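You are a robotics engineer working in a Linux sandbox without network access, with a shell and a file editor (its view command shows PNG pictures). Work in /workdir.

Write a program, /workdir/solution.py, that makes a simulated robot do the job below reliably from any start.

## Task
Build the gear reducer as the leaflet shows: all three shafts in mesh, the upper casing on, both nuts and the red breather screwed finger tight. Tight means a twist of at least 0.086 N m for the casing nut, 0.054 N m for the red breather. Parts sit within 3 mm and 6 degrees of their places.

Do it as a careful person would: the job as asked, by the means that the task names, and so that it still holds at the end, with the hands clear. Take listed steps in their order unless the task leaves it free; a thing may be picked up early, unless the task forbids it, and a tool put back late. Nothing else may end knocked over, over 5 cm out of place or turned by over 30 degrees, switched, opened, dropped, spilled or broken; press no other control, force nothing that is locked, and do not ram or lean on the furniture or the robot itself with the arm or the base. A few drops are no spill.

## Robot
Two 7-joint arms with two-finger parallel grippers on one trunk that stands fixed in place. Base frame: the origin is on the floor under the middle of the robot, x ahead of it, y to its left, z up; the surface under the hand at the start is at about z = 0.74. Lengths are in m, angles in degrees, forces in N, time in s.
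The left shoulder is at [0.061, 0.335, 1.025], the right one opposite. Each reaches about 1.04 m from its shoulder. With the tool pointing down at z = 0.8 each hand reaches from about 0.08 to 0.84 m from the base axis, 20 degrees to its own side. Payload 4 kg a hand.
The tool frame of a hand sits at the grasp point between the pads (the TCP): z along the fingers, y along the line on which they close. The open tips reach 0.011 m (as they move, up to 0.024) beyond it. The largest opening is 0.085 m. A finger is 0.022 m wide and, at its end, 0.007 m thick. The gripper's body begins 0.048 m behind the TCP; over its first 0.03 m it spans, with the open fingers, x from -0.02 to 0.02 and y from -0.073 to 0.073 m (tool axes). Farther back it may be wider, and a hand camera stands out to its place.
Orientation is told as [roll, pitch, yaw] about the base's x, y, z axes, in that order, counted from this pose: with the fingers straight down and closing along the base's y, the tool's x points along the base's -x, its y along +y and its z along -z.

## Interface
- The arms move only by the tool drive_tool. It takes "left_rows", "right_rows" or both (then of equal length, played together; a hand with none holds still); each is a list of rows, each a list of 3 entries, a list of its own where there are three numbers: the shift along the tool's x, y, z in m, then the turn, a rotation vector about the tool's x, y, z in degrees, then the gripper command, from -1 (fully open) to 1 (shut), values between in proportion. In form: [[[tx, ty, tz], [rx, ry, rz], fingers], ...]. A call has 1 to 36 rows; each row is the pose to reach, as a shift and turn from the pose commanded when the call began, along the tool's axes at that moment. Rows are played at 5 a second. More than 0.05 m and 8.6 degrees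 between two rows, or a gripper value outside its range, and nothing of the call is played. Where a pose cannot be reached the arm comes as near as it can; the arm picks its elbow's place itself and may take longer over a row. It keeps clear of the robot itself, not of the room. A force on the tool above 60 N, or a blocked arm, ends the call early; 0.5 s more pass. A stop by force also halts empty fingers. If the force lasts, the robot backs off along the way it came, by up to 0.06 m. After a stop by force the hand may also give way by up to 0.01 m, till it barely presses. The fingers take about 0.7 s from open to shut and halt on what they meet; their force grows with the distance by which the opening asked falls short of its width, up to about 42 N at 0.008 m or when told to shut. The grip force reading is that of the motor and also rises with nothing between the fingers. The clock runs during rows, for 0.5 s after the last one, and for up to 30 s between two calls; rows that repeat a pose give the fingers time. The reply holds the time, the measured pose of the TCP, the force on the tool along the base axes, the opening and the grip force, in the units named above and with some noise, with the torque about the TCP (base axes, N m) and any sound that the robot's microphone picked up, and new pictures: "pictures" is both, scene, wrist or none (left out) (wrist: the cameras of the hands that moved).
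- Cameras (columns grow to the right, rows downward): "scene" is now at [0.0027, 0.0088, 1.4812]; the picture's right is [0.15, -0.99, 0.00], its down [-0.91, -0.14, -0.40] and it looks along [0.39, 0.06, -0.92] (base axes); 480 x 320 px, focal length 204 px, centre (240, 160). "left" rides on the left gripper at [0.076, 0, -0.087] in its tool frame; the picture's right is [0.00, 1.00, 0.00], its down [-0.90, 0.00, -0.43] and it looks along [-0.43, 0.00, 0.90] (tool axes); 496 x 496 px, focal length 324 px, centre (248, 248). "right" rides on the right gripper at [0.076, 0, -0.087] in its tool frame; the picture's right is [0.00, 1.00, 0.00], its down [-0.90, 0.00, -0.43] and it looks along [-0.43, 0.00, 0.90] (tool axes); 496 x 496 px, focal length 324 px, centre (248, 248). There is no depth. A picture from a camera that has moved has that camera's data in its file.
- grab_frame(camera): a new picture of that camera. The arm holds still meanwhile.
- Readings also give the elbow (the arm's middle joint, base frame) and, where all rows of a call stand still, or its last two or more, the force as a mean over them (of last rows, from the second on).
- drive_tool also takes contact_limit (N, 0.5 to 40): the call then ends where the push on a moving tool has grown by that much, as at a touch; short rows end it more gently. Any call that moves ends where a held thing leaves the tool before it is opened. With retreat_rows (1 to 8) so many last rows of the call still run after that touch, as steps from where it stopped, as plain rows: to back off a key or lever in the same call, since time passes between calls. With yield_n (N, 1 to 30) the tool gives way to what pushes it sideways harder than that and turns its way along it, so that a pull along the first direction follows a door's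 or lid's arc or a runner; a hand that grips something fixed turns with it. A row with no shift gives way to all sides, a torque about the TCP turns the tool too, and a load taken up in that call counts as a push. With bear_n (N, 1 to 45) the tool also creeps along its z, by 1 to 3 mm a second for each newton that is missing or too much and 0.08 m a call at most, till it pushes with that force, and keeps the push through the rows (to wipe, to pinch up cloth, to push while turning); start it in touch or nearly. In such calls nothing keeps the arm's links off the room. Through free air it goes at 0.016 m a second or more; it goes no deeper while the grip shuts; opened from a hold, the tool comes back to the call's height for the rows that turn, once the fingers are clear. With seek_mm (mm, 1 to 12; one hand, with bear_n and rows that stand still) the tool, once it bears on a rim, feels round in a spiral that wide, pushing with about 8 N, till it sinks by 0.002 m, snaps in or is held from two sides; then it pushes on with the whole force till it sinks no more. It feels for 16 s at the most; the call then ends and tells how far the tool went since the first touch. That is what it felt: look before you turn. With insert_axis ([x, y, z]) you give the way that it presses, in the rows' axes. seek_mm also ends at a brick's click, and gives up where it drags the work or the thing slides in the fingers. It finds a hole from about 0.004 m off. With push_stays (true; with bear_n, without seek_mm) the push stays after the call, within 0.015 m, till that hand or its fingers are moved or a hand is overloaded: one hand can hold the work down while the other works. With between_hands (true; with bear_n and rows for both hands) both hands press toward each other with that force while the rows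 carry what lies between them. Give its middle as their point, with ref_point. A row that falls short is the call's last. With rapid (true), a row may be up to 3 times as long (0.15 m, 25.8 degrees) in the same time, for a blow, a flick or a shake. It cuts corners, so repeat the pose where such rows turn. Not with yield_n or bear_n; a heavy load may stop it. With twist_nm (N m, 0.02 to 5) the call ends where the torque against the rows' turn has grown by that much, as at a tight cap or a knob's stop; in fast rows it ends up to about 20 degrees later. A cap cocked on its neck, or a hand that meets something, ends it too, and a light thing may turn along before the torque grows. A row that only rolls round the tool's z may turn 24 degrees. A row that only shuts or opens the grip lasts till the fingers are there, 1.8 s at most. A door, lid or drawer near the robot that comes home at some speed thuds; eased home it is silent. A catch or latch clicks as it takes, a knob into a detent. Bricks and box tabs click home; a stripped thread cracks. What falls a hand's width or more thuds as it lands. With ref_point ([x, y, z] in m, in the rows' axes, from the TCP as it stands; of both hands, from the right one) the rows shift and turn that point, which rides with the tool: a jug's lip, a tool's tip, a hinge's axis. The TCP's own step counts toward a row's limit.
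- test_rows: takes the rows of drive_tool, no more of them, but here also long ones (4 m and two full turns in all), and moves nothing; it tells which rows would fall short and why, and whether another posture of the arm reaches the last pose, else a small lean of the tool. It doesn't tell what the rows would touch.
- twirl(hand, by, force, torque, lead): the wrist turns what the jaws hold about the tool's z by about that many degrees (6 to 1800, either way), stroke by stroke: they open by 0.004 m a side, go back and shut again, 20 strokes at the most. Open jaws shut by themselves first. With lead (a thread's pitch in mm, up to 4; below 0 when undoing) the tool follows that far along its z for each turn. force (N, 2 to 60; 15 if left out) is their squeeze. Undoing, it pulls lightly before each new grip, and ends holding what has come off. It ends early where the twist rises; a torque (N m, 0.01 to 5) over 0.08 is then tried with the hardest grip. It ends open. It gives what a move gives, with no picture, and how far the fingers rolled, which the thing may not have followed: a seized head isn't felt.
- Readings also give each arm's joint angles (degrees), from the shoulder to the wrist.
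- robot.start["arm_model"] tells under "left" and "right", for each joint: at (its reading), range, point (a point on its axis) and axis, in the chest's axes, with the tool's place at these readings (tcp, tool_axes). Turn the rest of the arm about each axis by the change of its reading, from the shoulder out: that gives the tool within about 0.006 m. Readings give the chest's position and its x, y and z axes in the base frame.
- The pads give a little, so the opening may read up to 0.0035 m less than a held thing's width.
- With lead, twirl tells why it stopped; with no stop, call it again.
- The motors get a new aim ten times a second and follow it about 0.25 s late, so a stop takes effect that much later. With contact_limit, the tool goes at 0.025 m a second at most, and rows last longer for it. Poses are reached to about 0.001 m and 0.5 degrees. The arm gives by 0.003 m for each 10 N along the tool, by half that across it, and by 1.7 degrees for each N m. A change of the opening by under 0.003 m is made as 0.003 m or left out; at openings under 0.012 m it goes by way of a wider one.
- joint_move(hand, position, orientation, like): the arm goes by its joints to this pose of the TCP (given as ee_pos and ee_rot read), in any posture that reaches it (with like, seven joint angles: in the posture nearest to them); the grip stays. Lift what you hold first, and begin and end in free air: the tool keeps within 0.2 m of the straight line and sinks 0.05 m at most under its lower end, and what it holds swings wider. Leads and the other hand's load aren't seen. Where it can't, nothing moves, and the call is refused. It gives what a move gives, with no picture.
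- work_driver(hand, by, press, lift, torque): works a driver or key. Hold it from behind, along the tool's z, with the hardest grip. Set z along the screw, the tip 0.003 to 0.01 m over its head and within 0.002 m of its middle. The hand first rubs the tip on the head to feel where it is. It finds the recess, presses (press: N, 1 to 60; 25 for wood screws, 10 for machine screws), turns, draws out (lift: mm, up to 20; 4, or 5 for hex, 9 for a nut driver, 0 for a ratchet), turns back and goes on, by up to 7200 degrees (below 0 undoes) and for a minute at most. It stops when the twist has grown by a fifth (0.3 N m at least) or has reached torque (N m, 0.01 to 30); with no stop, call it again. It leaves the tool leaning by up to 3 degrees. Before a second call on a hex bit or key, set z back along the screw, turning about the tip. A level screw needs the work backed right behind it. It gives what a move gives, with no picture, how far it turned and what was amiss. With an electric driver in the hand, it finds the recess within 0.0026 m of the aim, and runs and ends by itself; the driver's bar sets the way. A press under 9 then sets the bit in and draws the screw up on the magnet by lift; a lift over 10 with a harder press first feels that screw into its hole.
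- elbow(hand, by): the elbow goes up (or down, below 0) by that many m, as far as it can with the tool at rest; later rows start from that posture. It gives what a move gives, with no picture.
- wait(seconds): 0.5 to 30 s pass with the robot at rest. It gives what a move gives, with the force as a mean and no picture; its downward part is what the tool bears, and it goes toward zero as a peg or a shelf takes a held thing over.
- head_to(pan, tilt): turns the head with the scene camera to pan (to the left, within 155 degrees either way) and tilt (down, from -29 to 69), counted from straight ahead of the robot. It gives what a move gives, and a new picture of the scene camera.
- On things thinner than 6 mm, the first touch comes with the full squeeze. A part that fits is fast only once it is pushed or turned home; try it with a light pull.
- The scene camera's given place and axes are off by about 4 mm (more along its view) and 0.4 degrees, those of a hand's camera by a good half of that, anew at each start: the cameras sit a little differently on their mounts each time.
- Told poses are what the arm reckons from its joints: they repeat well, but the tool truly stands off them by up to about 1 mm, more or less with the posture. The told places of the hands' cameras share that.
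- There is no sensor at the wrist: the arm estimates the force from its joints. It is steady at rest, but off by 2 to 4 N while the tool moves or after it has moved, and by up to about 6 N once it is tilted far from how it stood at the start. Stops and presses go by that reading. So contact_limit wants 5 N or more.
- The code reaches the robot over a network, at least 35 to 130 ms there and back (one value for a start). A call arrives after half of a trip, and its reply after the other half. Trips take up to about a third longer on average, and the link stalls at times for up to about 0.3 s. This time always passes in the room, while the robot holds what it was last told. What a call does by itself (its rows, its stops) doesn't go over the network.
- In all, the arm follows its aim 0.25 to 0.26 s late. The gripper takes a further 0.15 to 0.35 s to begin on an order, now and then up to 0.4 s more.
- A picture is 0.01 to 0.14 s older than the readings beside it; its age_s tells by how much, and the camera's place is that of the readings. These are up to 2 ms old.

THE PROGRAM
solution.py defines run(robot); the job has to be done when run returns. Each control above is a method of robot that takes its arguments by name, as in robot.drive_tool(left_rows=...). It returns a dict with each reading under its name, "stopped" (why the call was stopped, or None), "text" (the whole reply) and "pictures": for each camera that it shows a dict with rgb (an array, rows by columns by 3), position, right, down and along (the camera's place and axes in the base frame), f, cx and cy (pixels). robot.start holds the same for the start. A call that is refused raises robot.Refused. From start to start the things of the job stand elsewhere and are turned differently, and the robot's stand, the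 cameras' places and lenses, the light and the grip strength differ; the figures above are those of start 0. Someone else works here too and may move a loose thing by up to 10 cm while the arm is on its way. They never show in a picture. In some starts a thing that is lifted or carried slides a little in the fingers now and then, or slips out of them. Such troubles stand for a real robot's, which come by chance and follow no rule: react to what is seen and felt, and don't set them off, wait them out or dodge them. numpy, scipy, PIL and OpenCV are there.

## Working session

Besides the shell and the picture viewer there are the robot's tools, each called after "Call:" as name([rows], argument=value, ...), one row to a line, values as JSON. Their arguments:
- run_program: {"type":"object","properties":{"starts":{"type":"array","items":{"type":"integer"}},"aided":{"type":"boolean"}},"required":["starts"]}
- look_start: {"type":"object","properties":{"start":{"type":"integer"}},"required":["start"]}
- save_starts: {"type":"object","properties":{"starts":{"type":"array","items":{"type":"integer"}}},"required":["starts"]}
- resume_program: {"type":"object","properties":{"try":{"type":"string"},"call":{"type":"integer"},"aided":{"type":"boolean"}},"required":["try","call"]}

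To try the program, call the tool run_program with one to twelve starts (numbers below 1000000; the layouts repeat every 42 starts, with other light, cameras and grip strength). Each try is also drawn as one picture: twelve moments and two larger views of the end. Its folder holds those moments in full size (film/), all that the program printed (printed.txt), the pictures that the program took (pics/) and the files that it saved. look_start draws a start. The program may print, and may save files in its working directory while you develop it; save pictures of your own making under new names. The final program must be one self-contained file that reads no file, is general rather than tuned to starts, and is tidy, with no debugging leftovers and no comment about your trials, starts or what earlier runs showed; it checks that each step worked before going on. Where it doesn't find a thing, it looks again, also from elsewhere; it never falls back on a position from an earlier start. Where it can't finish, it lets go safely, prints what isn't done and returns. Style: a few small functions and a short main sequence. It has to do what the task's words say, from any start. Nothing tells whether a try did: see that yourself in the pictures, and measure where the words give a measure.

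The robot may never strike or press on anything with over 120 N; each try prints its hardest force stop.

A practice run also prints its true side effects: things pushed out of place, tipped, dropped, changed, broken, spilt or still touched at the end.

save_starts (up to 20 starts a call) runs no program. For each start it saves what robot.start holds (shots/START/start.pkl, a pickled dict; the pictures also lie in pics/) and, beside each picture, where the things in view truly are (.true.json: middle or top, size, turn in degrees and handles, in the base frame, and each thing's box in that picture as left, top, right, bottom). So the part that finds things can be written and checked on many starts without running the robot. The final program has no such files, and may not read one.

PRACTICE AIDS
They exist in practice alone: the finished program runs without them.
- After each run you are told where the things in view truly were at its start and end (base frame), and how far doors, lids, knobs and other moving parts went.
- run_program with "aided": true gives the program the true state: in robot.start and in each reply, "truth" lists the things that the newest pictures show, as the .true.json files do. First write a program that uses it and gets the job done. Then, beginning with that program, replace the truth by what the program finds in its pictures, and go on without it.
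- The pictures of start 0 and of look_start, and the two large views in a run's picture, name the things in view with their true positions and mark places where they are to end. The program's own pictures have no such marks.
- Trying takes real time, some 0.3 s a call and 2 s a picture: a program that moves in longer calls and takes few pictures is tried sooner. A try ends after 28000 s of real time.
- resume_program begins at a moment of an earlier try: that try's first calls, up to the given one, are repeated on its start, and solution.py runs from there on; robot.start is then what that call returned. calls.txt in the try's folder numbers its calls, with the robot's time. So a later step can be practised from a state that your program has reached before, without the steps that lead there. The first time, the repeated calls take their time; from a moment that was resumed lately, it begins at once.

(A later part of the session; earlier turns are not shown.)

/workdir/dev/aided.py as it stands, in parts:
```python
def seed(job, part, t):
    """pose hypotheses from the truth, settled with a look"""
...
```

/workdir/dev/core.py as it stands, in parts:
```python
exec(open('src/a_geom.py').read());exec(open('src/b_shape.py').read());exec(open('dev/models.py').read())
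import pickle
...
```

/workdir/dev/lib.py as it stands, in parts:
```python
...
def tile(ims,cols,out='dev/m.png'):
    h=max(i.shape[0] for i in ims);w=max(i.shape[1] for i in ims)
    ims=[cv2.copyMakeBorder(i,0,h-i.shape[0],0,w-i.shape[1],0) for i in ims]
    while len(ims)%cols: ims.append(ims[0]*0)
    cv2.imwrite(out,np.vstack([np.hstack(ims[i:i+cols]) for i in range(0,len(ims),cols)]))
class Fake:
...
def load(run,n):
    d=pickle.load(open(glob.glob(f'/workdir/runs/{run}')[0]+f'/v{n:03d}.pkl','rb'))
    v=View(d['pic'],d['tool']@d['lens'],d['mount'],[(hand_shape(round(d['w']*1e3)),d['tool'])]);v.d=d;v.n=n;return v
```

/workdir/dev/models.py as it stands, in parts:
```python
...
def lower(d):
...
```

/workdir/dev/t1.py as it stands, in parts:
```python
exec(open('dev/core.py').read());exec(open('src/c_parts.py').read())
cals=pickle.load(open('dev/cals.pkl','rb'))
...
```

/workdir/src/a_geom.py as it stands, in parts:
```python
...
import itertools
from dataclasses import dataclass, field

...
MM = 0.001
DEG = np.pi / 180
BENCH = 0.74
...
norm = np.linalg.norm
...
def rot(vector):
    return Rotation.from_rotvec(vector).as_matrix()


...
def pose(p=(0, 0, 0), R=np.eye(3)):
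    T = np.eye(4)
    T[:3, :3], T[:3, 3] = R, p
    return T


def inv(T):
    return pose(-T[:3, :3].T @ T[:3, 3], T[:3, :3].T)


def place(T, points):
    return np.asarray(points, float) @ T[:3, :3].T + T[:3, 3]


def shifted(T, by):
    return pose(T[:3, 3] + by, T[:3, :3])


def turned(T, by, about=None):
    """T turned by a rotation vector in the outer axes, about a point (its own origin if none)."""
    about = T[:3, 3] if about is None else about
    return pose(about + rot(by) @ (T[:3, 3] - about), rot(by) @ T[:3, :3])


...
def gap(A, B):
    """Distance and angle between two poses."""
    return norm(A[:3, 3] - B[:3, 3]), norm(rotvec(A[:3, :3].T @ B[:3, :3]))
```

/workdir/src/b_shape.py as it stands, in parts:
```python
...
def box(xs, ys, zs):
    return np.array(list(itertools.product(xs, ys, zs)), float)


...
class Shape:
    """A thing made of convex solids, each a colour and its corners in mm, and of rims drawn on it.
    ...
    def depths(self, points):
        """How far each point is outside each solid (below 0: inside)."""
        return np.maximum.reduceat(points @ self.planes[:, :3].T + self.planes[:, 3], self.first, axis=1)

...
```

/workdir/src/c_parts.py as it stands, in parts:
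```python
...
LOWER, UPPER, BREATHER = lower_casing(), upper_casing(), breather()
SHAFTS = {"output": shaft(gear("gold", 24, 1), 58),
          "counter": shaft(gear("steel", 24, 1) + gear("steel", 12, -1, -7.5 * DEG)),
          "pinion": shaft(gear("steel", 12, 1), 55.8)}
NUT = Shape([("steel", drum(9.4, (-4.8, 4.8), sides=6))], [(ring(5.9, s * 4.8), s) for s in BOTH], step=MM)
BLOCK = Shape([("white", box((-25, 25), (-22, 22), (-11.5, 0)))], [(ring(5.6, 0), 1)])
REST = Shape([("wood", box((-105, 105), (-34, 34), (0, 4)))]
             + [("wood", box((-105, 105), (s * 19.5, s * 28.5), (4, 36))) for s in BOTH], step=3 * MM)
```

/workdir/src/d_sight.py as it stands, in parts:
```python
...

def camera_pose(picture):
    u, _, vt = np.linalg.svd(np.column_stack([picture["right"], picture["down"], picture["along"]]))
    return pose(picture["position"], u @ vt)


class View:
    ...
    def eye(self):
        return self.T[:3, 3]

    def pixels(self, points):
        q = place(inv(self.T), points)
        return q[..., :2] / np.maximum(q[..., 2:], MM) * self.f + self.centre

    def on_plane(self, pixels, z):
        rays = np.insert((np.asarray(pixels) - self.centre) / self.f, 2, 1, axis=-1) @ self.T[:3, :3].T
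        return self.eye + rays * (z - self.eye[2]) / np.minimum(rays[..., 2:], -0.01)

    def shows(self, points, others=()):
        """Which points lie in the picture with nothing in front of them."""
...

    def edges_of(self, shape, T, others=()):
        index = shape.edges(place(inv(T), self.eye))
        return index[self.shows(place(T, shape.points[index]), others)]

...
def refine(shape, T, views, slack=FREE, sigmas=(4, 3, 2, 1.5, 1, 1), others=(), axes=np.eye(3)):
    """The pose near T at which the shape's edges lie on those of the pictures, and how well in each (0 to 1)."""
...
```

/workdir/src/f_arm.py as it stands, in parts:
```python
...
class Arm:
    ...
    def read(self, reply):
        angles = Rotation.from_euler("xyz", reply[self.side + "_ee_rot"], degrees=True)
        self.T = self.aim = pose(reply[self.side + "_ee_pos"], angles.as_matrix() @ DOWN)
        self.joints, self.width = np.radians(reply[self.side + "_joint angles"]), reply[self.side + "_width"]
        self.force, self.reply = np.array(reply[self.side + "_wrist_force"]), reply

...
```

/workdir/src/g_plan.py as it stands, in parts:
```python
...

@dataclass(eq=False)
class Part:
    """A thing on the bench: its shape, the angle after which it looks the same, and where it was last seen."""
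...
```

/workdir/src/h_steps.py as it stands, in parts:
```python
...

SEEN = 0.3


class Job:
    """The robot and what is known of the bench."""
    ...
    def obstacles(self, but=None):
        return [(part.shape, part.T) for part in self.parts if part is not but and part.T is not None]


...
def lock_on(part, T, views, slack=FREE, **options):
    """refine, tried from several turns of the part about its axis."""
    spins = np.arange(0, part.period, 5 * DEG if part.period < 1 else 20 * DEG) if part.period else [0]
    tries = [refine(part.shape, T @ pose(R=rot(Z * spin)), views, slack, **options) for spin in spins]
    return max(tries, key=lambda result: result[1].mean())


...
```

```bash
cd /workdir && cat > dev/cl.py <<'E'
import sys
exec(open('/workdir/dev/lib.py').read())
def ramp(x, a, b): return np.clip((x - a) / (b - a), 0, 1)
def silhouette(view, bodies, grown=3):
    mask = np.zeros(view.rgb.shape[:2], np.uint8)
    for shape, T in bodies:
        for corners in shape.corners:
            points = place(T, corners)
            points = points[place(inv(view.T), points)[:, 2] > 0.01]
            if len(points) > 2: cv2.fillConvexPoly(mask, cv2.convexHull(view.pixels(points).round().astype(np.int32)), 1)
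    return cv2.dilate(mask, np.ones((2 * grown + 1,) * 2, np.uint8)) > 0
def feats(v):
    L = np.log(cv2.GaussianBlur(v.rgb.astype(np.float32), (0, 0), 1.0) + 8)
    uv = np.dstack(np.meshgrid(*map(np.arange, v.size)))
    p = v.on_plane(uv, BENCH); hand = silhouette(v, v.blockers, 6)
    zone = (abs(p[..., 0] - 0.47) < 0.22) & (abs(p[..., 1]) < 0.58) & ~hand
    ref = np.median(L[zone], 0); L -= ref
    return L, hand, ref
if __name__=='__main__':
  ims=[]
  for a in sys.argv[1:]:
    s,n=a.split(':'); v=load(f'01[234]_start{s}',int(n)); L,hand,ref=feats(v); R,G,B=cv2.split(L)
    print(s,n,np.exp(ref).round(),round(float(ref[1]-(ref[0]+ref[2])/2),3))
    g=G-(R+B)/2; r=R-B
    f=lambda x,k: cv2.cvtColor(np.clip(128+x*k*~hand,0,255).astype(np.uint8),cv2.COLOR_GRAY2BGR)
    ims+=[cv2.resize(i,None,fx=.75,fy=.75,interpolation=cv2.INTER_AREA) for i in (v.rgb[:,:,::-1],f(g,900),f(r,400),f(L.mean(2),120))]
  tile(ims,4)
E
python3 dev/cl.py 2:14 5:1 24:3 13:14
```

```text
2 14 [120. 131. 122.] 0.078
5 1 [130. 152. 154.] 0.07
24 3 [114. 120. 112.] 0.058
13 14 [122. 133. 119.] 0.099
```

View /workdir/dev/m.png

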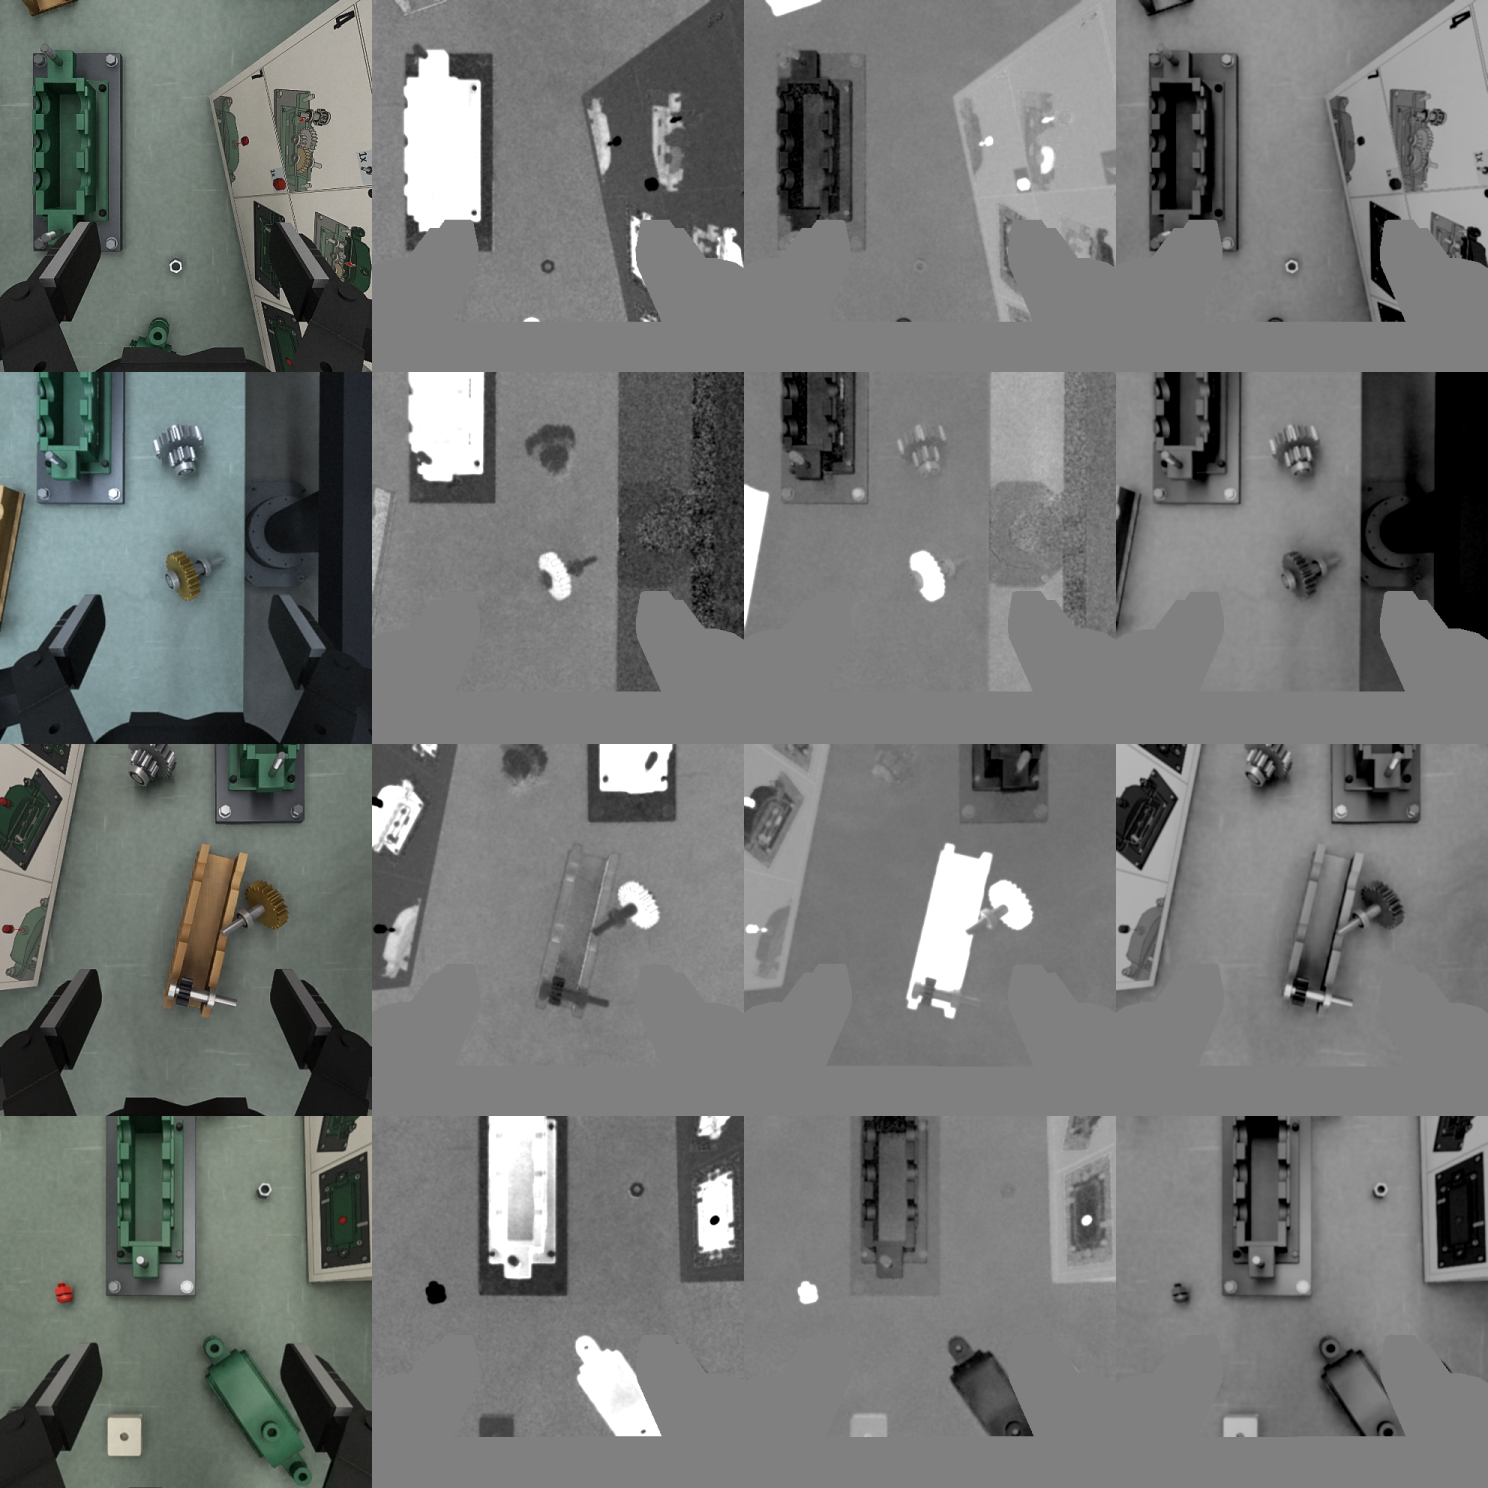

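```bash
cd /workdir && python3 - <<'E'
s=open('src/a_geom.py').read().replace('from dataclasses import dataclass, field','from dataclasses import dataclass')
open('src/a_geom.py','w').write(s)
s=open('src/c_parts.py').read()
s=s.rstrip('\n')+'''
LEAFLET = Shape([("white", np.vstack([box((-210, 210), (-96.5, 96.5), (0,)), box((-210, 210), (0,), (265,))]))],
                step=6 * MM)
'''
open('src/c_parts.py','w').write(s)
s=open('src/d_sight.py').read()
s=s.replace('''    def edges_of(self''','''    def covered(self, bodies, colour=None, grown=3):
        """The mask of the pixels that these (shape, pose) cover, or their solids of one colour."""
        mask = np.zeros(self.rgb.shape[:2], np.uint8)
        for shape, T in bodies:
            for own, corners in zip(shape.colours, shape.corners):
                points = place(T, corners)
                points = points[(points - self.eye) @ self.T[:3, 2] > 0.01]
                if colour in (None, own) and len(points) > 2:
                    cv2.fillConvexPoly(mask, cv2.convexHull(self.pixels(points).round().astype(np.int32)), 1)
        return cv2.dilate(mask, np.ones((2 * grown + 1,) * 2, np.uint8)) > 0

    @functools.cached_property
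    def colours(self):
        """For each colour, how much each pixel has it (0 to 1), judged against the bench."""
        logs = np.log(cv2.GaussianBlur(self.rgb.astype(np.float32), (0, 0), 1.0) + 8)
        spots = self.on_plane(np.dstack(np.meshgrid(*map(np.arange, self.size))), BENCH)
        bench = (abs(spots[..., 0] - 0.47) < 0.22) & (abs(spots[..., 1]) < 0.58) & ~self.covered(self.blockers)
        r, g, b = cv2.split(logs - np.median(logs[bench] if bench.any() else logs.reshape(-1, 3), axis=0))
        green, warm, light = g - (r + b) / 2, ramp(r - b, 0.3, 0.5), (r + g + b) / 3
        grey = ramp(green, -0.02, -0.055) * (1 - warm)
        glint = ramp(abs(light - cv2.medianBlur(light, 5)) + abs(light - cv2.blur(light, (9, 9))), 0.1, 0.25)
        return {"green": ramp(green, 0.05, 0.12) * ramp(r - b, 0.3, 0.1), "gold": warm * ramp(green, 0.06, 0.13),
                "wood": warm * ramp(abs(green), 0.16, 0.08), "red": warm * ramp(green, -0.15, -0.3),
                "white": grey * ramp(light, -0.4, -0.1) * ramp(r - b, -0.02, 0.05),
                "steel": np.maximum(grey, glint * (1 - warm) * ramp(green, 0.08, 0.03))}

    def edges_of(self''')
s=s.replace('''def camera_pose(''','''def ramp(x, nought, one):
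    return np.clip((x - nought) / (one - nought), 0, 1)


def camera_pose(''')
open('src/d_sight.py','w').write(s)
E
cat > src/e_find.py <<'E'

# ---------------------------------------------------------------- finding things

SEEN = 0.3
WORKTOP = np.array([(0.2, -0.66), (0.9, 0.62)])


@dataclass(eq=False)
class Part:
    """A thing on the bench. rests: the ways it may lie, each the tilt of its z (degrees) and its lift (mm)."""
    name: str
    shape: Shape
    period: float = 0.0
    rests: tuple = ((0, 0),)
    T: np.ndarray = None
    fitted: bool = False


def lying(shape, tilt, lift=0):
    """The pose of a shape that lies on the bench with its z tilted towards x."""
    R = rot(Y * tilt * DEG)
    return pose(Z * (BENCH + lift * MM - (shape.points @ R[2]).min()), R)


def evidence(view, colours, known):
    """A picture of two planes: where the colours show, and where they could."""
    shown = np.max([view.colours[colour] for colour in colours], axis=0)
    alike = np.any([view.covered(known, colour) for colour in {*colours, "white", "steel"}], axis=0)
    could = ~view.covered(view.blockers, grown=6) & (~view.covered(known) | ((shown > 0.5) & ~alike))
    return np.dstack([shown * could, could]).astype(np.float32)


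def from_above(views, pictures, grid, z):
    """The share of the views in which each point of a level grid has the colour."""
    points = np.insert(grid, 2, z, axis=-1)
    total = sum(cv2.remap(picture, view.pixels(points).astype(np.float32), None, cv2.INTER_LINEAR)
                for view, picture in zip(views, pictures))
    return total[..., 0] / (total[..., 1] + 0.2)


def stencils(shape, T, heights, cell):
    """For each height a filter: plus within the shape, minus in a band round its outline."""
    steps = np.arange(-int(shape.radius / cell) - 4, int(shape.radius / cell) + 5) * cell
    grid = np.dstack(np.meshgrid(steps, steps)).reshape(-1, 2)
    inside = np.array([shape.depths(place(inv(T), np.insert(grid, 2, z, axis=1))).min(1) < cell / 4 for z in heights])
    inside = inside.reshape(len(heights), len(steps), -1)
    away = cv2.distanceTransform((~inside.any(0)).astype(np.uint8), cv2.DIST_L2, 3)
    band = (away > 1) & (away < 4)
    return (inside / inside.sum() - band / band.sum() / len(heights)).astype(np.float32)


def guesses(part, views, known, zone, count):
    """The poses within the zone at which the part's shape best fills its colours."""
    shape, found = part.shape, []
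    cell = np.clip(shape.radius / 16, 1.5 * MM, 8 * MM)
    grid = np.dstack(np.meshgrid(*[np.arange(a - shape.radius, b + shape.radius, cell) for a, b in zone.T]))
    within = np.all((grid > zone[0]) & (grid < zone[1]), axis=2)
    pictures = [evidence(view, set(shape.colours), known) for view in views]
    for tilt, lift in part.rests:
        rest = lying(shape, tilt, lift)
        zs = place(rest, shape.points)[:, 2]
        heights = zs.min() + np.ptp(zs) * np.array([0.1, 0.3, 0.5, 0.7, 0.9])
        layers = [from_above(views, pictures, grid, z) for z in heights]
        turns = np.arange(0, 360, 10 if shape.radius > 0.1 else 15) if tilt % 180 or not part.period else [0]
        for T in [turned(rest, Z * turn * DEG) for turn in turns]:
            fill = sum(cv2.filter2D(layer, -1, stencil, borderType=cv2.BORDER_CONSTANT)
                       for layer, stencil in zip(layers, stencils(shape, T, heights, cell)))
            peaks = (fill > 0.15) & within & (fill == cv2.dilate(fill, np.ones((9, 9))))
            found += [(value, shifted(T, (*spot, 0))) for value, spot in zip(fill[peaks], grid[peaks])]
    chosen = []
    for value, T in sorted(found, key=lambda guess: -guess[0])[:400]:
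        if len(chosen) < count and not any(np.all(np.array(gap(T, U)) < (shape.radius / 2, 25 * DEG)) for _, U in chosen):
            chosen.append((value, T))
    return chosen
E
python3 - <<'E'
s=open('/workdir/src/g_plan.py').read()
a=s.index('@dataclass(eq=False)');b=s.index('@dataclass\nclass Grip')
open('/workdir/src/g_plan.py','w').write(s[:a]+s[b:])
s=open('/workdir/src/h_steps.py').read().replace('SEEN = 0.3\n\n\n','')
open('/workdir/src/h_steps.py','w').write(s)
E
cat > dev/det.py <<'E'
import sys
exec(open('/workdir/dev/lib.py').read())
def survey_of(s,cal=True):
    run=glob.glob(f'/workdir/runs/01[234]_start{s}')[0]
    V=[load(run.split('/')[-1],int(f[-7:-4])) for f in sorted(glob.glob(run+'/v*.pkl'))]
    st=pickle.load(open(run+'/state_cal.pkl','rb')); truth={}
    for v in V:
        if cal: v.mount=st[2][v.d['side']=='right']
        for t in v.d['truth'] or []: truth[(t['name'],tuple(t['centre']))]=t
    return [v for v in V if abs(v.eye[2]-1.08)<0.008 and v.T[2,2]<-0.99],list(truth.values()),st,V
E
cat > dev/d1.py <<'E'
exec(open('/workdir/dev/det.py').read())
P=[Part('lower',LOWER,rests=((0,1),)),Part('shaft rest',REST),Part('plug block',BLOCK),Part('upper casing',UPPER),
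Part('output shaft',SHAFTS['output'],15*DEG,((65,0),(90,0))),Part('countershaft',SHAFTS['counter'],30*DEG,((90,0),(159,0))),Part('pinion shaft',SHAFTS['pinion'],30*DEG,((90,25),)),
Part('red breather',BREATHER,60*DEG,((90,0),)),Part('casing nut',NUT,60*DEG)]
for s in sys.argv[1:]:
    V,truth,st,_=survey_of(s);known=[]
    for t in truth:
        if t['name']=='leaflet': known.append((LEAFLET,pose((*t['centre'][:2],BENCH),rot(Z*t['yaw']*DEG))))
    for p in P:
        t0=time.time();G=guesses(p,V,known,WORKTOP,6)
        print(s,p.name,f'{time.time()-t0:.1f}s',[(t['centre'],t['yaw']) for t in truth if t['name']==p.name])
        for val,T in G:
            ax=T[:3,2] if abs(T[2,2])<.99 else T[:3,0]
            print('    ',round(float(val),2),T[:3,3].round(3),round(np.arctan2(ax[1],ax[0])/DEG),round(np.arccos(T[2,2])/DEG))
        known.append((p.shape,G[0][1]))
E
python3 dev/d1.py 2
```

```text
2 lower 1.0s []
     0.81 [ 0.429 -0.063  0.794] -90 0
     0.81 [ 0.429 -0.063  0.794] 90 0
     0.48 [ 0.429 -0.055  0.794] 60 0
     0.48 [ 0.429 -0.055  0.794] -120 0
     0.48 [ 0.437 -0.055  0.794] 120 0
     0.48 [ 0.437 -0.055  0.794] -60 0
2 shaft rest 0.4s [([0.362, 0.242, 0.758], -71.0)]
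     0.79 [0.364 0.24  0.74 ] 110 0
     0.79 [0.364 0.24  0.74 ] -70 0
     0.4 [0.371 0.24  0.74 ] 80 0
     0.4 [0.371 0.24  0.74 ] -100 0
     0.34 [0.357 0.232 0.74 ] 140 0
     0.34 [0.357 0.232 0.74 ] -40 0
2 plug block 1.6s [([0.395, -0.38, 0.746], -90.0)]
     0.82 [ 0.395 -0.38   0.752] 90 0
     0.82 [ 0.395 -0.38   0.752] -90 0
     0.76 [ 0.393 -0.38   0.752] 0 0
     0.76 [ 0.393 -0.38   0.752] 180 0
     0.61 [ 0.395 -0.38   0.752] 120 0
     0.61 [ 0.395 -0.38   0.752] -60 0
2 upper casing 0.5s [([0.515, -0.397, 0.764], -106.0)]
     0.86 [ 0.514 -0.396  0.74 ] -110 0
     0.85 [ 0.514 -0.396  0.74 ] 70 0
     0.52 [ 0.521 -0.382  0.74 ] -80 0
     0.51 [ 0.514 -0.396  0.74 ] 100 0
     0.45 [ 0.521 -0.403  0.74 ] -140 0
     0.44 [ 0.514 -0.403  0.74 ] 40 0
2 output shaft 2.2s [([0.277, 0.034, 0.762], 15.0)]
     0.61 [0.629 0.235 0.769] -30 65
     0.61 [0.633 0.231 0.769] -120 65
     0.61 [0.633 0.224 0.769] 60 65
     0.59 [0.335 0.315 0.772] 15 90
     0.59 [0.626 0.235 0.772] -15 90
     0.58 [0.64  0.227 0.769] 150 65
2 countershaft 3.7s [([0.634, 0.23, 0.772], 151.0)]
     0.58 [0.335 0.311 0.77 ] 120 159
     0.56 [0.339 0.313 0.77 ] 165 159
     0.56 [0.337 0.315 0.77 ] -165 159
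     0.55 [0.337 0.313 0.77 ] -105 159
     0.55 [0.33  0.311 0.77 ] 0 159
     0.55 [0.333 0.311 0.77 ] -30 159
2 pinion shaft 1.2s [([0.324, 0.311, 0.782], -71.0)]
     0.51 [0.627 0.229 0.782] -120 90
     0.46 [0.634 0.236 0.782] 60 90
     0.45 [0.631 0.215 0.782] 165 90
     0.39 [0.617 0.219 0.782] -45 90
     0.39 [0.631 0.243 0.782] 30 90
     0.36 [ 0.204 -0.593  0.782] 75 90
2 red breather 3.2s [([0.251, -0.083, 0.75], -177.0)]
     0.69 [ 0.566 -0.207  0.751] -90 90
     0.68 [ 0.56  -0.221  0.751] 45 90
     0.68 [ 0.566 -0.222  0.751] 90 90
     0.68 [ 0.57  -0.209  0.751] -135 90
     0.67 [ 0.557 -0.215  0.751] 0 90
     0.67 [ 0.561 -0.207  0.751] -60 90
2 casing nut 1.2s [([0.565, -0.213, 0.745], 37.0), ([0.431, -0.23, 0.745], -63.0)]
     0.72 [ 0.431 -0.231  0.745] 0 0
     0.49 [ 0.566 -0.208  0.745] 0 0
     0.47 [0.268 0.065 0.745] 0 0
     0.28 [0.662 0.219 0.745] 0 0
     0.28 [0.271 0.017 0.745] 0 0
     0.27 [ 0.275 -0.007  0.745] 0 0
```

```bash
cd /workdir && python3 - <<'E'
s=open('src/e_find.py').read()
a=s.index('def evidence(')
s=s[:a]+'''def evidence(view, colour, known):
    """A picture of two planes: where the colour shows, and where it could."""
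    shown = view.colours[colour]
    alike = view.covered(known, {colour, "white", "steel"})
    could = ~view.covered(view.blockers, grown=6) & (~view.covered(known) | ((shown > 0.5) & ~alike))
    return np.dstack([shown * could, could]).astype(np.float32)


def from_above(views, pictures, grid, z):
    """The share of the views in which each point of a level grid has the colour."""
    points = np.insert(grid, 2, z, axis=-1)
    total = sum(cv2.remap(picture, view.pixels(points).astype(np.float32), None, cv2.INTER_LINEAR)
                for view, picture in zip(views, pictures))
    return total[..., 0] / (total[..., 1] + 0.2)


def stencils(shape, T, heights, cell):
    """For each colour and height a filter: plus within the shape, minus in a band round its outline."""
    steps = np.arange(-int(shape.radius / cell) - 4, int(shape.radius / cell) + 5) * cell
    points = np.stack(np.meshgrid(heights, steps, steps, indexing="ij")[::-1], axis=-1)
    depths = np.array([shape.depths(place(inv(T), row)) for row in points.reshape(-1, len(steps), 3)])
    inside = depths.min(2).reshape(points.shape[:3]) < cell / 4
    colours = np.array(shape.colours)[depths.argmin(2)].reshape(inside.shape)
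    away = cv2.distanceTransform((~inside.any(0)).astype(np.uint8), cv2.DIST_L2, 3)
    band = (away > 1) & (away < 4)
    shares = {colour: (inside & (colours == colour)) / inside.sum() for colour in set(shape.colours)}
    return {(colour, z): (plus - band / band.sum() * plus.sum()).astype(np.float32)
            for colour, layers in shares.items() for z, plus in zip(heights, layers) if plus.any()}


def guesses(part, views, known, zone, count):
    """The poses within the zone at which the part's shape best fills its colours, each with that fill (0 to 1)."""
    shape, found = part.shape, []
    cell = np.clip(shape.radius / 16, 1.5 * MM, 8 * MM)
    grid = np.dstack(np.meshgrid(*[np.arange(a - shape.radius, b + shape.radius, cell) for a, b in zone.T]))
    within = np.all((grid > zone[0]) & (grid < zone[1]), axis=2)
    pictures = {colour: [evidence(view, colour, known) for view in views] for colour in set(shape.colours)}
    for tilt, lift in part.rests:
        rest = lying(shape, tilt, lift)
        zs = place(rest, shape.points)[:, 2]
        heights = zs.min() + min(np.ptp(zs), 0.08) * np.array([0.1, 0.3, 0.5, 0.7, 0.9])
        layers = {(colour, z): from_above(views, pictures[colour], grid, z) for colour in pictures for z in heights}
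        turns = np.arange(0, 360, 10 if shape.radius > 0.1 else 15) if tilt % 180 or not part.period else [0]
        for T in [turned(rest, Z * turn * DEG) for turn in turns]:
            fill = sum(cv2.filter2D(layers[key], -1, stencil, borderType=cv2.BORDER_CONSTANT)
                       for key, stencil in stencils(shape, T, heights, cell).items())
            peaks = (fill > 0.15) & within & (fill == cv2.dilate(fill, np.ones((9, 9))))
            found += [(value, shifted(T, (*spot, 0))) for value, spot in zip(fill[peaks], grid[peaks])]
    chosen = []
    for value, T in sorted(found, key=lambda guess: -guess[0])[:400]:
        if len(chosen) < count and all(np.any(np.array(gap(T, U)) > (shape.radius / 2, 25 * DEG)) for _, U in chosen):
            chosen.append((value, T))
    return chosen
'''
open('src/e_find.py','w').write(s)
s=open('src/d_sight.py').read()
s=s.replace('def covered(self, bodies, colour=None, grown=3):','def covered(self, bodies, colours=None, grown=3):').replace('or their solids of one colour','or their solids of some colours').replace('for own, corners in','for colour, corners in').replace('if colour in (None, own) and len(points) > 2:','if len(points) > 2 and (colours is None or colour in colours):')
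open('src/d_sight.py','w').write(s)
E
python3 dev/d1.py 2 24 | grep -v "0\.[12][0-9]* \["
```

```text
2 lower 1.2s []
     0.45 [ 0.429 -0.055  0.794] 90 0
     0.45 [ 0.429 -0.055  0.794] -90 0
2 shaft rest 0.5s [([0.362, 0.242, 0.758], -71.0)]
     0.79 [0.364 0.24  0.74 ] 110 0
     0.79 [0.364 0.24  0.74 ] -70 0
     0.4 [0.371 0.24  0.74 ] 80 0
     0.4 [0.371 0.24  0.74 ] -100 0
     0.34 [0.357 0.232 0.74 ] 140 0
     0.34 [0.357 0.232 0.74 ] -40 0
2 plug block 1.6s [([0.395, -0.38, 0.746], -90.0)]
     0.82 [ 0.395 -0.38   0.752] 90 0
     0.82 [ 0.395 -0.38   0.752] -90 0
     0.76 [ 0.393 -0.38   0.752] 0 0
     0.76 [ 0.393 -0.38   0.752] 180 0
     0.61 [ 0.395 -0.38   0.752] 120 0
     0.61 [ 0.395 -0.38   0.752] -60 0
2 upper casing 0.6s [([0.515, -0.397, 0.764], -106.0)]
     0.86 [ 0.514 -0.396  0.74 ] -110 0
     0.85 [ 0.514 -0.396  0.74 ] 70 0
     0.51 [ 0.521 -0.375  0.74 ] -80 0
     0.5 [ 0.514 -0.396  0.74 ] 100 0
     0.44 [ 0.521 -0.403  0.74 ] -140 0
     0.43 [ 0.507 -0.382  0.74 ] 40 0
2 output shaft 3.9s [([0.277, 0.034, 0.762], 15.0)]
     0.48 [0.28  0.024 0.769] -75 65
     0.47 [0.28  0.027 0.772] -90 90
     0.44 [0.28  0.017 0.769] 90 65
     0.41 [0.284 0.009 0.772] 105 90
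     0.38 [0.284 0.017 0.769] 120 65
     0.36 [0.276 0.024 0.772] -60 90
2 countershaft 3.9s [([0.634, 0.23, 0.772], 151.0)]
     0.62 [0.636 0.23  0.77 ] 180 159
     0.61 [0.634 0.234 0.77 ] -105 159
     0.61 [0.634 0.232 0.77 ] -135 159
     0.61 [0.335 0.311 0.77 ] 120 159
     0.6 [0.636 0.228 0.77 ] 150 159
     0.6 [0.634 0.232 0.77 ] -75 159
2 pinion shaft 1.3s [([0.324, 0.311, 0.782], -71.0)]
     0.77 [0.337 0.317 0.782] 15 90
     0.57 [0.34  0.317 0.782] 45 90
     0.56 [0.354 0.324 0.782] -150 90
     0.53 [0.354 0.331 0.782] -120 90
     0.53 [0.347 0.313 0.782] 75 90
     0.52 [0.344 0.331 0.782] -60 90
2 red breather 5.7s [([0.251, -0.083, 0.75], -177.0)]
     0.7 [ 0.252 -0.087  0.751] 90 90
     0.66 [ 0.248 -0.074  0.751] -60 90
     0.65 [ 0.252 -0.072  0.751] -90 90
     0.64 [ 0.255 -0.087  0.751] 120 90
     0.63 [ 0.255 -0.074  0.751] -120 90
     0.62 [ 0.248 -0.087  0.751] 60 90
2 casing nut 1.2s [([0.565, -0.213, 0.745], 37.0), ([0.431, -0.23, 0.745], -63.0)]
     0.72 [ 0.431 -0.231  0.745] 0 0
     0.68 [ 0.566 -0.214  0.745] 0 0
24 lower 1.1s []
     0.44 [0.477 0.041 0.794] -90 0
     0.44 [0.477 0.041 0.794] 90 0
24 shaft rest 0.5s [([0.557, 0.325, 0.758], -104.0)]
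     0.71 [0.557 0.325 0.74 ] 80 0
     0.71 [0.557 0.325 0.74 ] -100 0
     0.36 [0.557 0.325 0.74 ] 50 0
     0.36 [0.557 0.325 0.74 ] -130 0
     0.32 [0.557 0.325 0.74 ] 110 0
     0.32 [0.557 0.325 0.74 ] -70 0
24 plug block 1.6s [([0.445, -0.28, 0.746], -90.0)]
     0.81 [ 0.445 -0.279  0.752] 90 0
     0.81 [ 0.445 -0.279  0.752] -90 0
     0.76 [ 0.445 -0.279  0.752] 0 0
     0.76 [ 0.445 -0.279  0.752] 180 0
     0.62 [ 0.445 -0.279  0.752] 120 0
     0.62 [ 0.445 -0.279  0.752] -60 0
24 upper casing 0.5s [([0.595, -0.174, 0.764], 175.0)]
     0.85 [ 0.592 -0.175  0.74 ] 180 0
     0.84 [ 0.599 -0.175  0.74 ] 0 0
     0.53 [ 0.621 -0.175  0.74 ] 150 0
     0.52 [ 0.606 -0.168  0.74 ] -30 0/workdir/dev/d1.py:14: RuntimeWarning: invalid value encountered in arccos
  print('    ',round(float(val),2),T[:3,3].round(3),round(np.arctan2(ax[1],ax[0])/DEG),round(np.arccos(T[2,2])/DEG))
Traceback (most recent call last):
  File "/workdir/dev/d1.py", line 14, in <module>
    print('    ',round(float(val),2),T[:3,3].round(3),round(np.arctan2(ax[1],ax[0])/DEG),round(np.arccos(T[2,2])/DEG))
                                                                                         ~~~~~^^^^^^^^^^^^^^^^^^^^^^^
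ValueError: cannot convert float NaN to integer
```

```bash
cd /workdir && cat > dev/gt.py <<'E'
exec(open('/workdir/dev/det.py').read())
exec(open('/workdir/dev/aided.py').read())
out={}
for s in [s for s in range(30) if s!=17]:
    V,truth,st,A=survey_of(s);job=Job(Fake(s));G=[('lower casing',st[0][0])];job.lower.T=st[0][0]
    tr=list(truth)
    for p in job.parts[1:]:
        t=next((t for t in tr if t['name']==p.name),None)
        if t is None: print(s,'no',p.name);continue
        tr.remove(t);H=seed(job,p,t);c=np.array(t['centre'])
        vs=sorted([v for v in V if v.shows(c[None])[0]],key=lambda v:norm((v.eye-c)[:2]))[:3]
        R=[refine(p.shape,T,vs,(1,1,1,3,3,10),(3,2,1.5),job.obstacles(p)) for T in H]
        R.sort(key=lambda r:-r[1].mean())
        R=[lock_on(p,r[0],vs,(2,2,2,5,5,10),sigmas=(3,2,1.5,1,1),others=job.obstacles(p)) for r in R[:2]]
        r=max(R,key=lambda r:r[1].mean());p.T=r[0];G.append((p.name,p.T))
        print(s,p.name,len(vs),r[1].round(2),[round(float(x[1].mean()),2) for x in R],p.T[:3,3].round(4),round(float(np.arccos(np.clip(p.T[2,2],-1,1))/DEG)),flush=True)
    for t in truth:
        if t['name']=='leaflet': G.append(('leaflet',pose((*t['centre'][:2],BENCH),rot(Z*t['yaw']*DEG))))
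    out[s]=G
pickle.dump(out,open('/workdir/dev/gt.pkl','wb'))
E
time python3 dev/gt.py > dev/gt.txt; grep -h "no " dev/gt.txt; for n in "output" "counter" pinion breather; do grep $n dev/gt.txt | head -30 | cut -c1-110; done
```

```text
0 output shaft 3 [0.38 0.4  0.49] [0.42, 0.16] [ 0.351  -0.0584  0.7672] 65
1 output shaft 3 [0.41 0.48 0.41] [0.43, 0.16] [0.7235 0.1192 0.7687] 66
2 output shaft 2 [0.3  0.48] [0.39, 0.14] [0.2811 0.0212 0.7675] 65
3 output shaft 3 [0.41 0.42 0.53] [0.45, 0.16] [0.5819 0.1249 0.7685] 65
4 output shaft 2 [0.43 0.51] [0.47, 0.15] [ 0.2889 -0.1626  0.7693] 65
5 output shaft 3 [0.32 0.22 0.23] [0.26, 0.15] [0.3793 0.1228 0.7698] 65
6 output shaft 2 [0.41 0.38] [0.4, 0.18] [0.6748 0.125  0.7676] 65
7 output shaft 3 [0.39 0.45 0.41] [0.42, 0.13] [0.6292 0.0307 0.768 ] 65
8 output shaft 3 [0.33 0.39 0.32] [0.34, 0.13] [0.6057 0.1529 0.7685] 65
9 output shaft 3 [0.46 0.46 0.45] [0.46, 0.16] [ 0.5021 -0.0216  0.7683] 65
10 output shaft 3 [0.44 0.47 0.51] [0.47, 0.15] [0.5835 0.1398 0.7685] 66
11 output shaft 3 [0.32 0.38 0.46] [0.39, 0.12] [ 0.4072 -0.0711  0.7681] 65
12 output shaft 3 [0.42 0.5  0.26] [0.4, 0.12] [ 0.7345 -0.0907  0.7691] 64
13 output shaft 3 [0.38 0.39 0.43] [0.4, 0.12] [0.3951 0.216  0.7692] 65
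14 output shaft 2 [0.45 0.48] [0.46, 0.15] [0.2674 0.2369 0.7674] 65
15 output shaft 3 [0.42 0.48 0.52] [0.47, 0.15] [0.4042 0.0846 0.7682] 65
16 output shaft 2 [0.39 0.39] [0.39, 0.13] [ 0.6336 -0.0295  0.7665] 66
18 output shaft 3 [0.35 0.43 0.44] [0.41, 0.14] [0.5713 0.1726 0.7697] 65
19 output shaft 3 [0.38 0.47 0.41] [0.42, 0.13] [0.4659 0.1996 0.7684] 65
20 output shaft 3 [0.36 0.43 0.42] [0.4, 0.17] [ 0.566  -0.1138  0.769 ] 65
21 output shaft 3 [0.47 0.4  0.4 ] [0.42, 0.14] [0.685  0.1052 0.7676] 65
22 output shaft 3 [0.39 0.46 0.48] [0.44, 0.15] [0.5717 0.357  0.769 ] 65
23 output shaft 2 [0.4  0.47] [0.43, 0.18] [ 0.3333 -0.0948  0.7678] 63
24 output shaft 3 [0.37 0.52 0.42] [0.43, 0.26] [0.4892 0.2981 0.7746] 101
25 output shaft 3 [0.36 0.43 0.5 ] [0.43, 0.15] [0.6258 0.3393 0.7696] 65
26 output shaft 3 [0.35 0.39 0.4 ] [0.38, 0.13] [0.6326 0.143  0.7696] 65
27 output shaft 3 [0.34 0.39 0.43] [0.39, 0.16] [0.6118 0.1024 0.7692] 65
28 output shaft 3 [0.29 0.3  0.37] [0.32, 0.19] [0.5516 0.0752 0.7695] 80
29 output shaft 2 [0.42 0.5 ] [0.46, 0.16] [0.6624 0.1242 0.7692] 65
0 countershaft 3 [0.45 0.44 0.34] [0.41, 0.31] [0.5989 0.0869 0.7735] 87
1 countershaft 2 [0.42 0.36] [0.39, 0.18] [ 0.7464 -0.0759  0.7718] 90
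2 countershaft 2 [0.39 0.44] [0.41, 0.21] [0.6336 0.2312 0.7723] 90
3 countershaft 2 [0.4  0.47] [0.43, 0.27] [0.2911 0.1481 0.772 ] 89
4 countershaft 3 [0.5  0.4  0.42] [0.44, 0.26] [0.6014 0.0915 0.7713] 91
5 countershaft 3 [0.39 0.33 0.29] [0.34, 0.21] [ 0.3894 -0.0359  0.7688] 90
6 countershaft 3 [0.43 0.42 0.46] [0.43, 0.25] [0.4255 0.1403 0.7722] 90
7 countershaft 2 [0.37 0.42] [0.4, 0.25] [0.6198 0.1528 0.7729] 89
8 countershaft 3 [0.4  0.38 0.36] [0.38, 0.24] [0.3874 0.1153 0.7724] 88
9 countershaft 3 [0.37 0.43 0.43] [0.41, 0.24] [0.494  0.1328 0.7722] 90
10 countershaft 3 [0.35 0.46 0.48] [0.43, 0.28] [0.5861 0.2534 0.7731] 90
11 countershaft 2 [0.44 0.44] [0.44, 0.23] [0.672  0.3354 0.7725] 90
12 countershaft 3 [0.46 0.35 0.51] [0.44, 0.26] [0.5123 0.0059 0.7724] 89
13 countershaft 2 [0.35 0.38] [0.36, 0.2] [0.6128 0.182  0.7714] 90
14 countershaft 3 [0.36 0.38 0.41] [0.38, 0.22] [0.5718 0.0118 0.7715] 90
15 countershaft 2 [0.5 0.5] [0.5, 0.27] [0.6671 0.4718 0.7714] 90
16 countershaft 3 [0.42 0.36 0.38] [0.39, 0.25] [0.5969 0.1139 0.7728] 90
18 countershaft 2 [0.46 0.4 ] [0.43, 0.27] [0.2941 0.0795 0.771 ] 88
19 countershaft 2 [0.43 0.41] [0.42, 0.28] [0.7173 0.3118 0.7718] 88
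20 countershaft 2 [0.36 0.38] [0.37, 0.2] [0.3311 0.2058 0.7715] 90
21 countershaft 3 [0.49 0.55 0.51] [0.52, 0.3] [0.6095 0.0008 0.7723] 91
22 countershaft 2 [0.4  0.49] [0.44, 0.26] [0.3135 0.1367 0.7731] 90
23 countershaft 2 [0.45 0.45] [0.45, 0.27] [0.658  0.2719 0.7728] 92
24 countershaft 3 [0.43 0.42 0.46] [0.44, 0.24] [0.6277 0.1088 0.7718] 90
25 countershaft 3 [0.09 0.11 0.12] [0.11, 0.1] [0.3171 0.1171 0.7652] 165
26 countershaft 3 [0.38 0.39 0.4 ] [0.39, 0.21] [0.4759 0.4059 0.7735] 89
27 countershaft 3 [0.42 0.43 0.38] [0.41, 0.27] [ 0.6618 -0.0942  0.773 ] 91
28 countershaft 3 [0.3  0.3  0.31] [0.3, 0.22] [0.3649 0.0886 0.7679] 90
29 countershaft 3 [0.45 0.36 0.4 ] [0.4, 0.22] [0.4374 0.2916 0.7728] 89
0 pinion shaft 3 [0.32 0.38 0.25] [0.32, 0.15] [0.4906 0.3417 0.7807] 89
1 pinion shaft 3 [0.44 0.44 0.44] [0.44, 0.17] [0.5669 0.2306 0.7822] 89
2 pinion shaft 1 [0.42] [0.42, 0.2] [0.3366 0.3157 0.7802] 91
3 pinion shaft 3 [0.44 0.44 0.46] [0.45, 0.18] [0.4219 0.3009 0.7813] 89
4 pinion shaft 2 [0.42 0.47] [0.44, 0.17] [0.4122 0.2912 0.782 ] 90
5 pinion shaft 2 [0.24 0.3 ] [0.27, 0.14] [0.6757 0.1857 0.7784] 91
6 pinion shaft 2 [0.47 0.4 ] [0.43, 0.19] [0.6199 0.4709 0.7833] 89
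7 pinion shaft 3 [0.45 0.4  0.38] [0.41, 0.19] [0.3935 0.4368 0.7813] 89
8 pinion shaft 3 [0.34 0.41 0.37] [0.37, 0.14] [0.5886 0.3912 0.7821] 88
9 pinion shaft 2 [0.38 0.51] [0.45, 0.22] [0.6491 0.2515 0.7812] 90
10 pinion shaft 3 [0.42 0.43 0.47] [0.44, 0.19] [0.4554 0.4169 0.7819] 89
11 pinion shaft 3 [0.41 0.49 0.38] [0.43, 0.19] [0.5418 0.3961 0.7814] 90
12 pinion shaft 2 [0.43 0.39] [0.41, 0.14] [0.5925 0.2666 0.7822] 90
13 pinion shaft 3 [0.37 0.4  0.38] [0.38, 0.15] [0.5914 0.4175 0.7826] 86
14 pinion shaft 3 [0.38 0.47 0.42] [0.42, 0.18] [0.5055 0.3916 0.7818] 89
15 pinion shaft 2 [0.49 0.46] [0.48, 0.15] [0.6915 0.3731 0.7813] 89
16 pinion shaft 3 [0.28 0.34 0.36] [0.32, 0.14] [0.4504 0.3126 0.7819] 90
18 pinion shaft 3 [0.35 0.42 0.41] [0.39, 0.18] [0.4389 0.4735 0.782 ] 88
19 pinion shaft 2 [0.4  0.37] [0.39, 0.18] [0.622  0.4032 0.7816] 88
20 pinion shaft 3 [0.35 0.34 0.43] [0.38, 0.17] [0.5009 0.3169 0.7806] 89
21 pinion shaft 3 [0.47 0.43 0.47] [0.46, 0.19] [0.5352 0.2385 0.7812] 90
22 pinion shaft 3 [0.51 0.42 0.41] [0.45, 0.19] [0.3768 0.431  0.7818] 88
23 pinion shaft 2 [0.42 0.4 ] [0.41, 0.16] [0.4387 0.285  0.7812] 89
24 pinion shaft 3 [0.42 0.41 0.4 ] [0.41, 0.15] [0.5754 0.4007 0.782 ] 88
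25 pinion shaft 2 [0.43 0.36] [0.4, 0.17] [0.4058 0.4911 0.7816] 88
26 pinion shaft 3 [0.34 0.36 0.41] [0.37, 0.16] [0.5214 0.3179 0.7817] 89
27 pinion shaft 2 [0.39 0.43] [0.41, 0.16] [0.4174 0.281  0.7818] 89
28 pinion shaft 3 [0.32 0.36 0.39] [0.35, 0.13] [0.4714 0.3391 0.7793] 89
29 pinion shaft 3 [0.42 0.39 0.54] [0.45, 0.14] [0.6125 0.3854 0.7823] 88
0 red breather 3 [0.54 0.55 0.57] [0.55, 0.55] [ 0.5662 -0.3523  0.7502] 88
1 red breather 3 [0.53 0.51 0.57] [0.54, 0.54] [ 0.4405 -0.2312  0.7495] 85
2 red breather 3 [0.51 0.54 0.48] [0.51, 0.51] [ 0.2514 -0.0882  0.7491] 85
3 red breather 3 [0.51 0.58 0.55] [0.55, 0.54] [ 0.5436 -0.0704  0.7496] 85
4 red breather 3 [0.46 0.51 0.49] [0.49, 0.49] [ 0.4755 -0.3769  0.7496] 86
5 red breather 3 [0.33 0.25 0.35] [0.31, 0.27] [ 0.561  -0.3125  0.7487] 93
6 red breather 3 [0.54 0.56 0.48] [0.53, 0.53] [ 0.64   -0.0873  0.7491] 87
7 red breather 3 [0.49 0.45 0.66] [0.52, 0.53] [ 0.3666 -0.1892  0.7502] 86
8 red breather 1 [0.53] [0.53, 0.53] [ 0.7722 -0.2076  0.7492] 84
9 red breather 3 [0.56 0.56 0.65] [0.59, 0.58] [ 0.586  -0.3476  0.7494] 87
10 red breather 3 [0.53 0.52 0.63] [0.56, 0.36] [ 0.3485 -0.3777  0.7494] 87
11 red breather 3 [0.46 0.46 0.5 ] [0.47, 0.31] [ 0.4923 -0.2098  0.7494] 84
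12 red breather 3 [0.47 0.41 0.45] [0.44, 0.45] [ 0.4701 -0.1288  0.7496] 88
13 red breather 3 [0.43 0.32 0.51] [0.42, 0.41] [ 0.4126 -0.0833  0.7473] 89
14 red breather 2 [0.47 0.34] [0.4, 0.4] [ 0.2509 -0.2587  0.7494] 85
15 red breather 3 [0.45 0.47 0.41] [0.44, 0.44] [ 0.4316 -0.2402  0.7495] 87
16 red breather 3 [0.46 0.51 0.55] [0.5, 0.5] [ 0.4937 -0.2373  0.7502] 87
18 red breather 2 [0.46 0.54] [0.5, 0.5] [ 0.2768 -0.0364  0.7468] 84
19 red breather 2 [0.48 0.53] [0.5, 0.5] [0.7239 0.0622 0.7508] 86
20 red breather 3 [0.45 0.43 0.48] [0.45, 0.45] [ 0.5358 -0.2062  0.7498] 86
21 red breather 3 [0.47 0.44 0.51] [0.47, 0.47] [ 0.4723 -0.4774  0.75  ] 89
22 red breather 3 [0.47 0.45 0.56] [0.49, 0.49] [ 0.3794 -0.131   0.7509] 87
23 red breather 3 [0.44 0.67 0.41] [0.51, 0.51] [ 0.3055 -0.2996  0.7512] 88
24 red breather 3 [0.45 0.49 0.52] [0.49, 0.48] [ 0.3651 -0.0015  0.7493] 89
25 red breather 3 [0.43 0.49 0.52] [0.48, 0.48] [0.3491 0.0269 0.7496] 86
26 red breather 3 [0.52 0.63 0.52] [0.56, 0.55] [ 0.6101 -0.3642  0.7491] 87
27 red breather 3 [0.39 0.35 0.34] [0.36, 0.35] [ 0.5483 -0.2609  0.7492] 89
28 red breather 3 [0.34 0.38 0.53] [0.42, 0.41] [ 0.5943 -0.031   0.7485] 87
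29 red breather 3 [0.45 0.51 0.54] [0.5, 0.5] [ 0.4215 -0.0301  0.7494] 89
real	1m7.853s
user	1m55.341s
sys	0m0.555s
```

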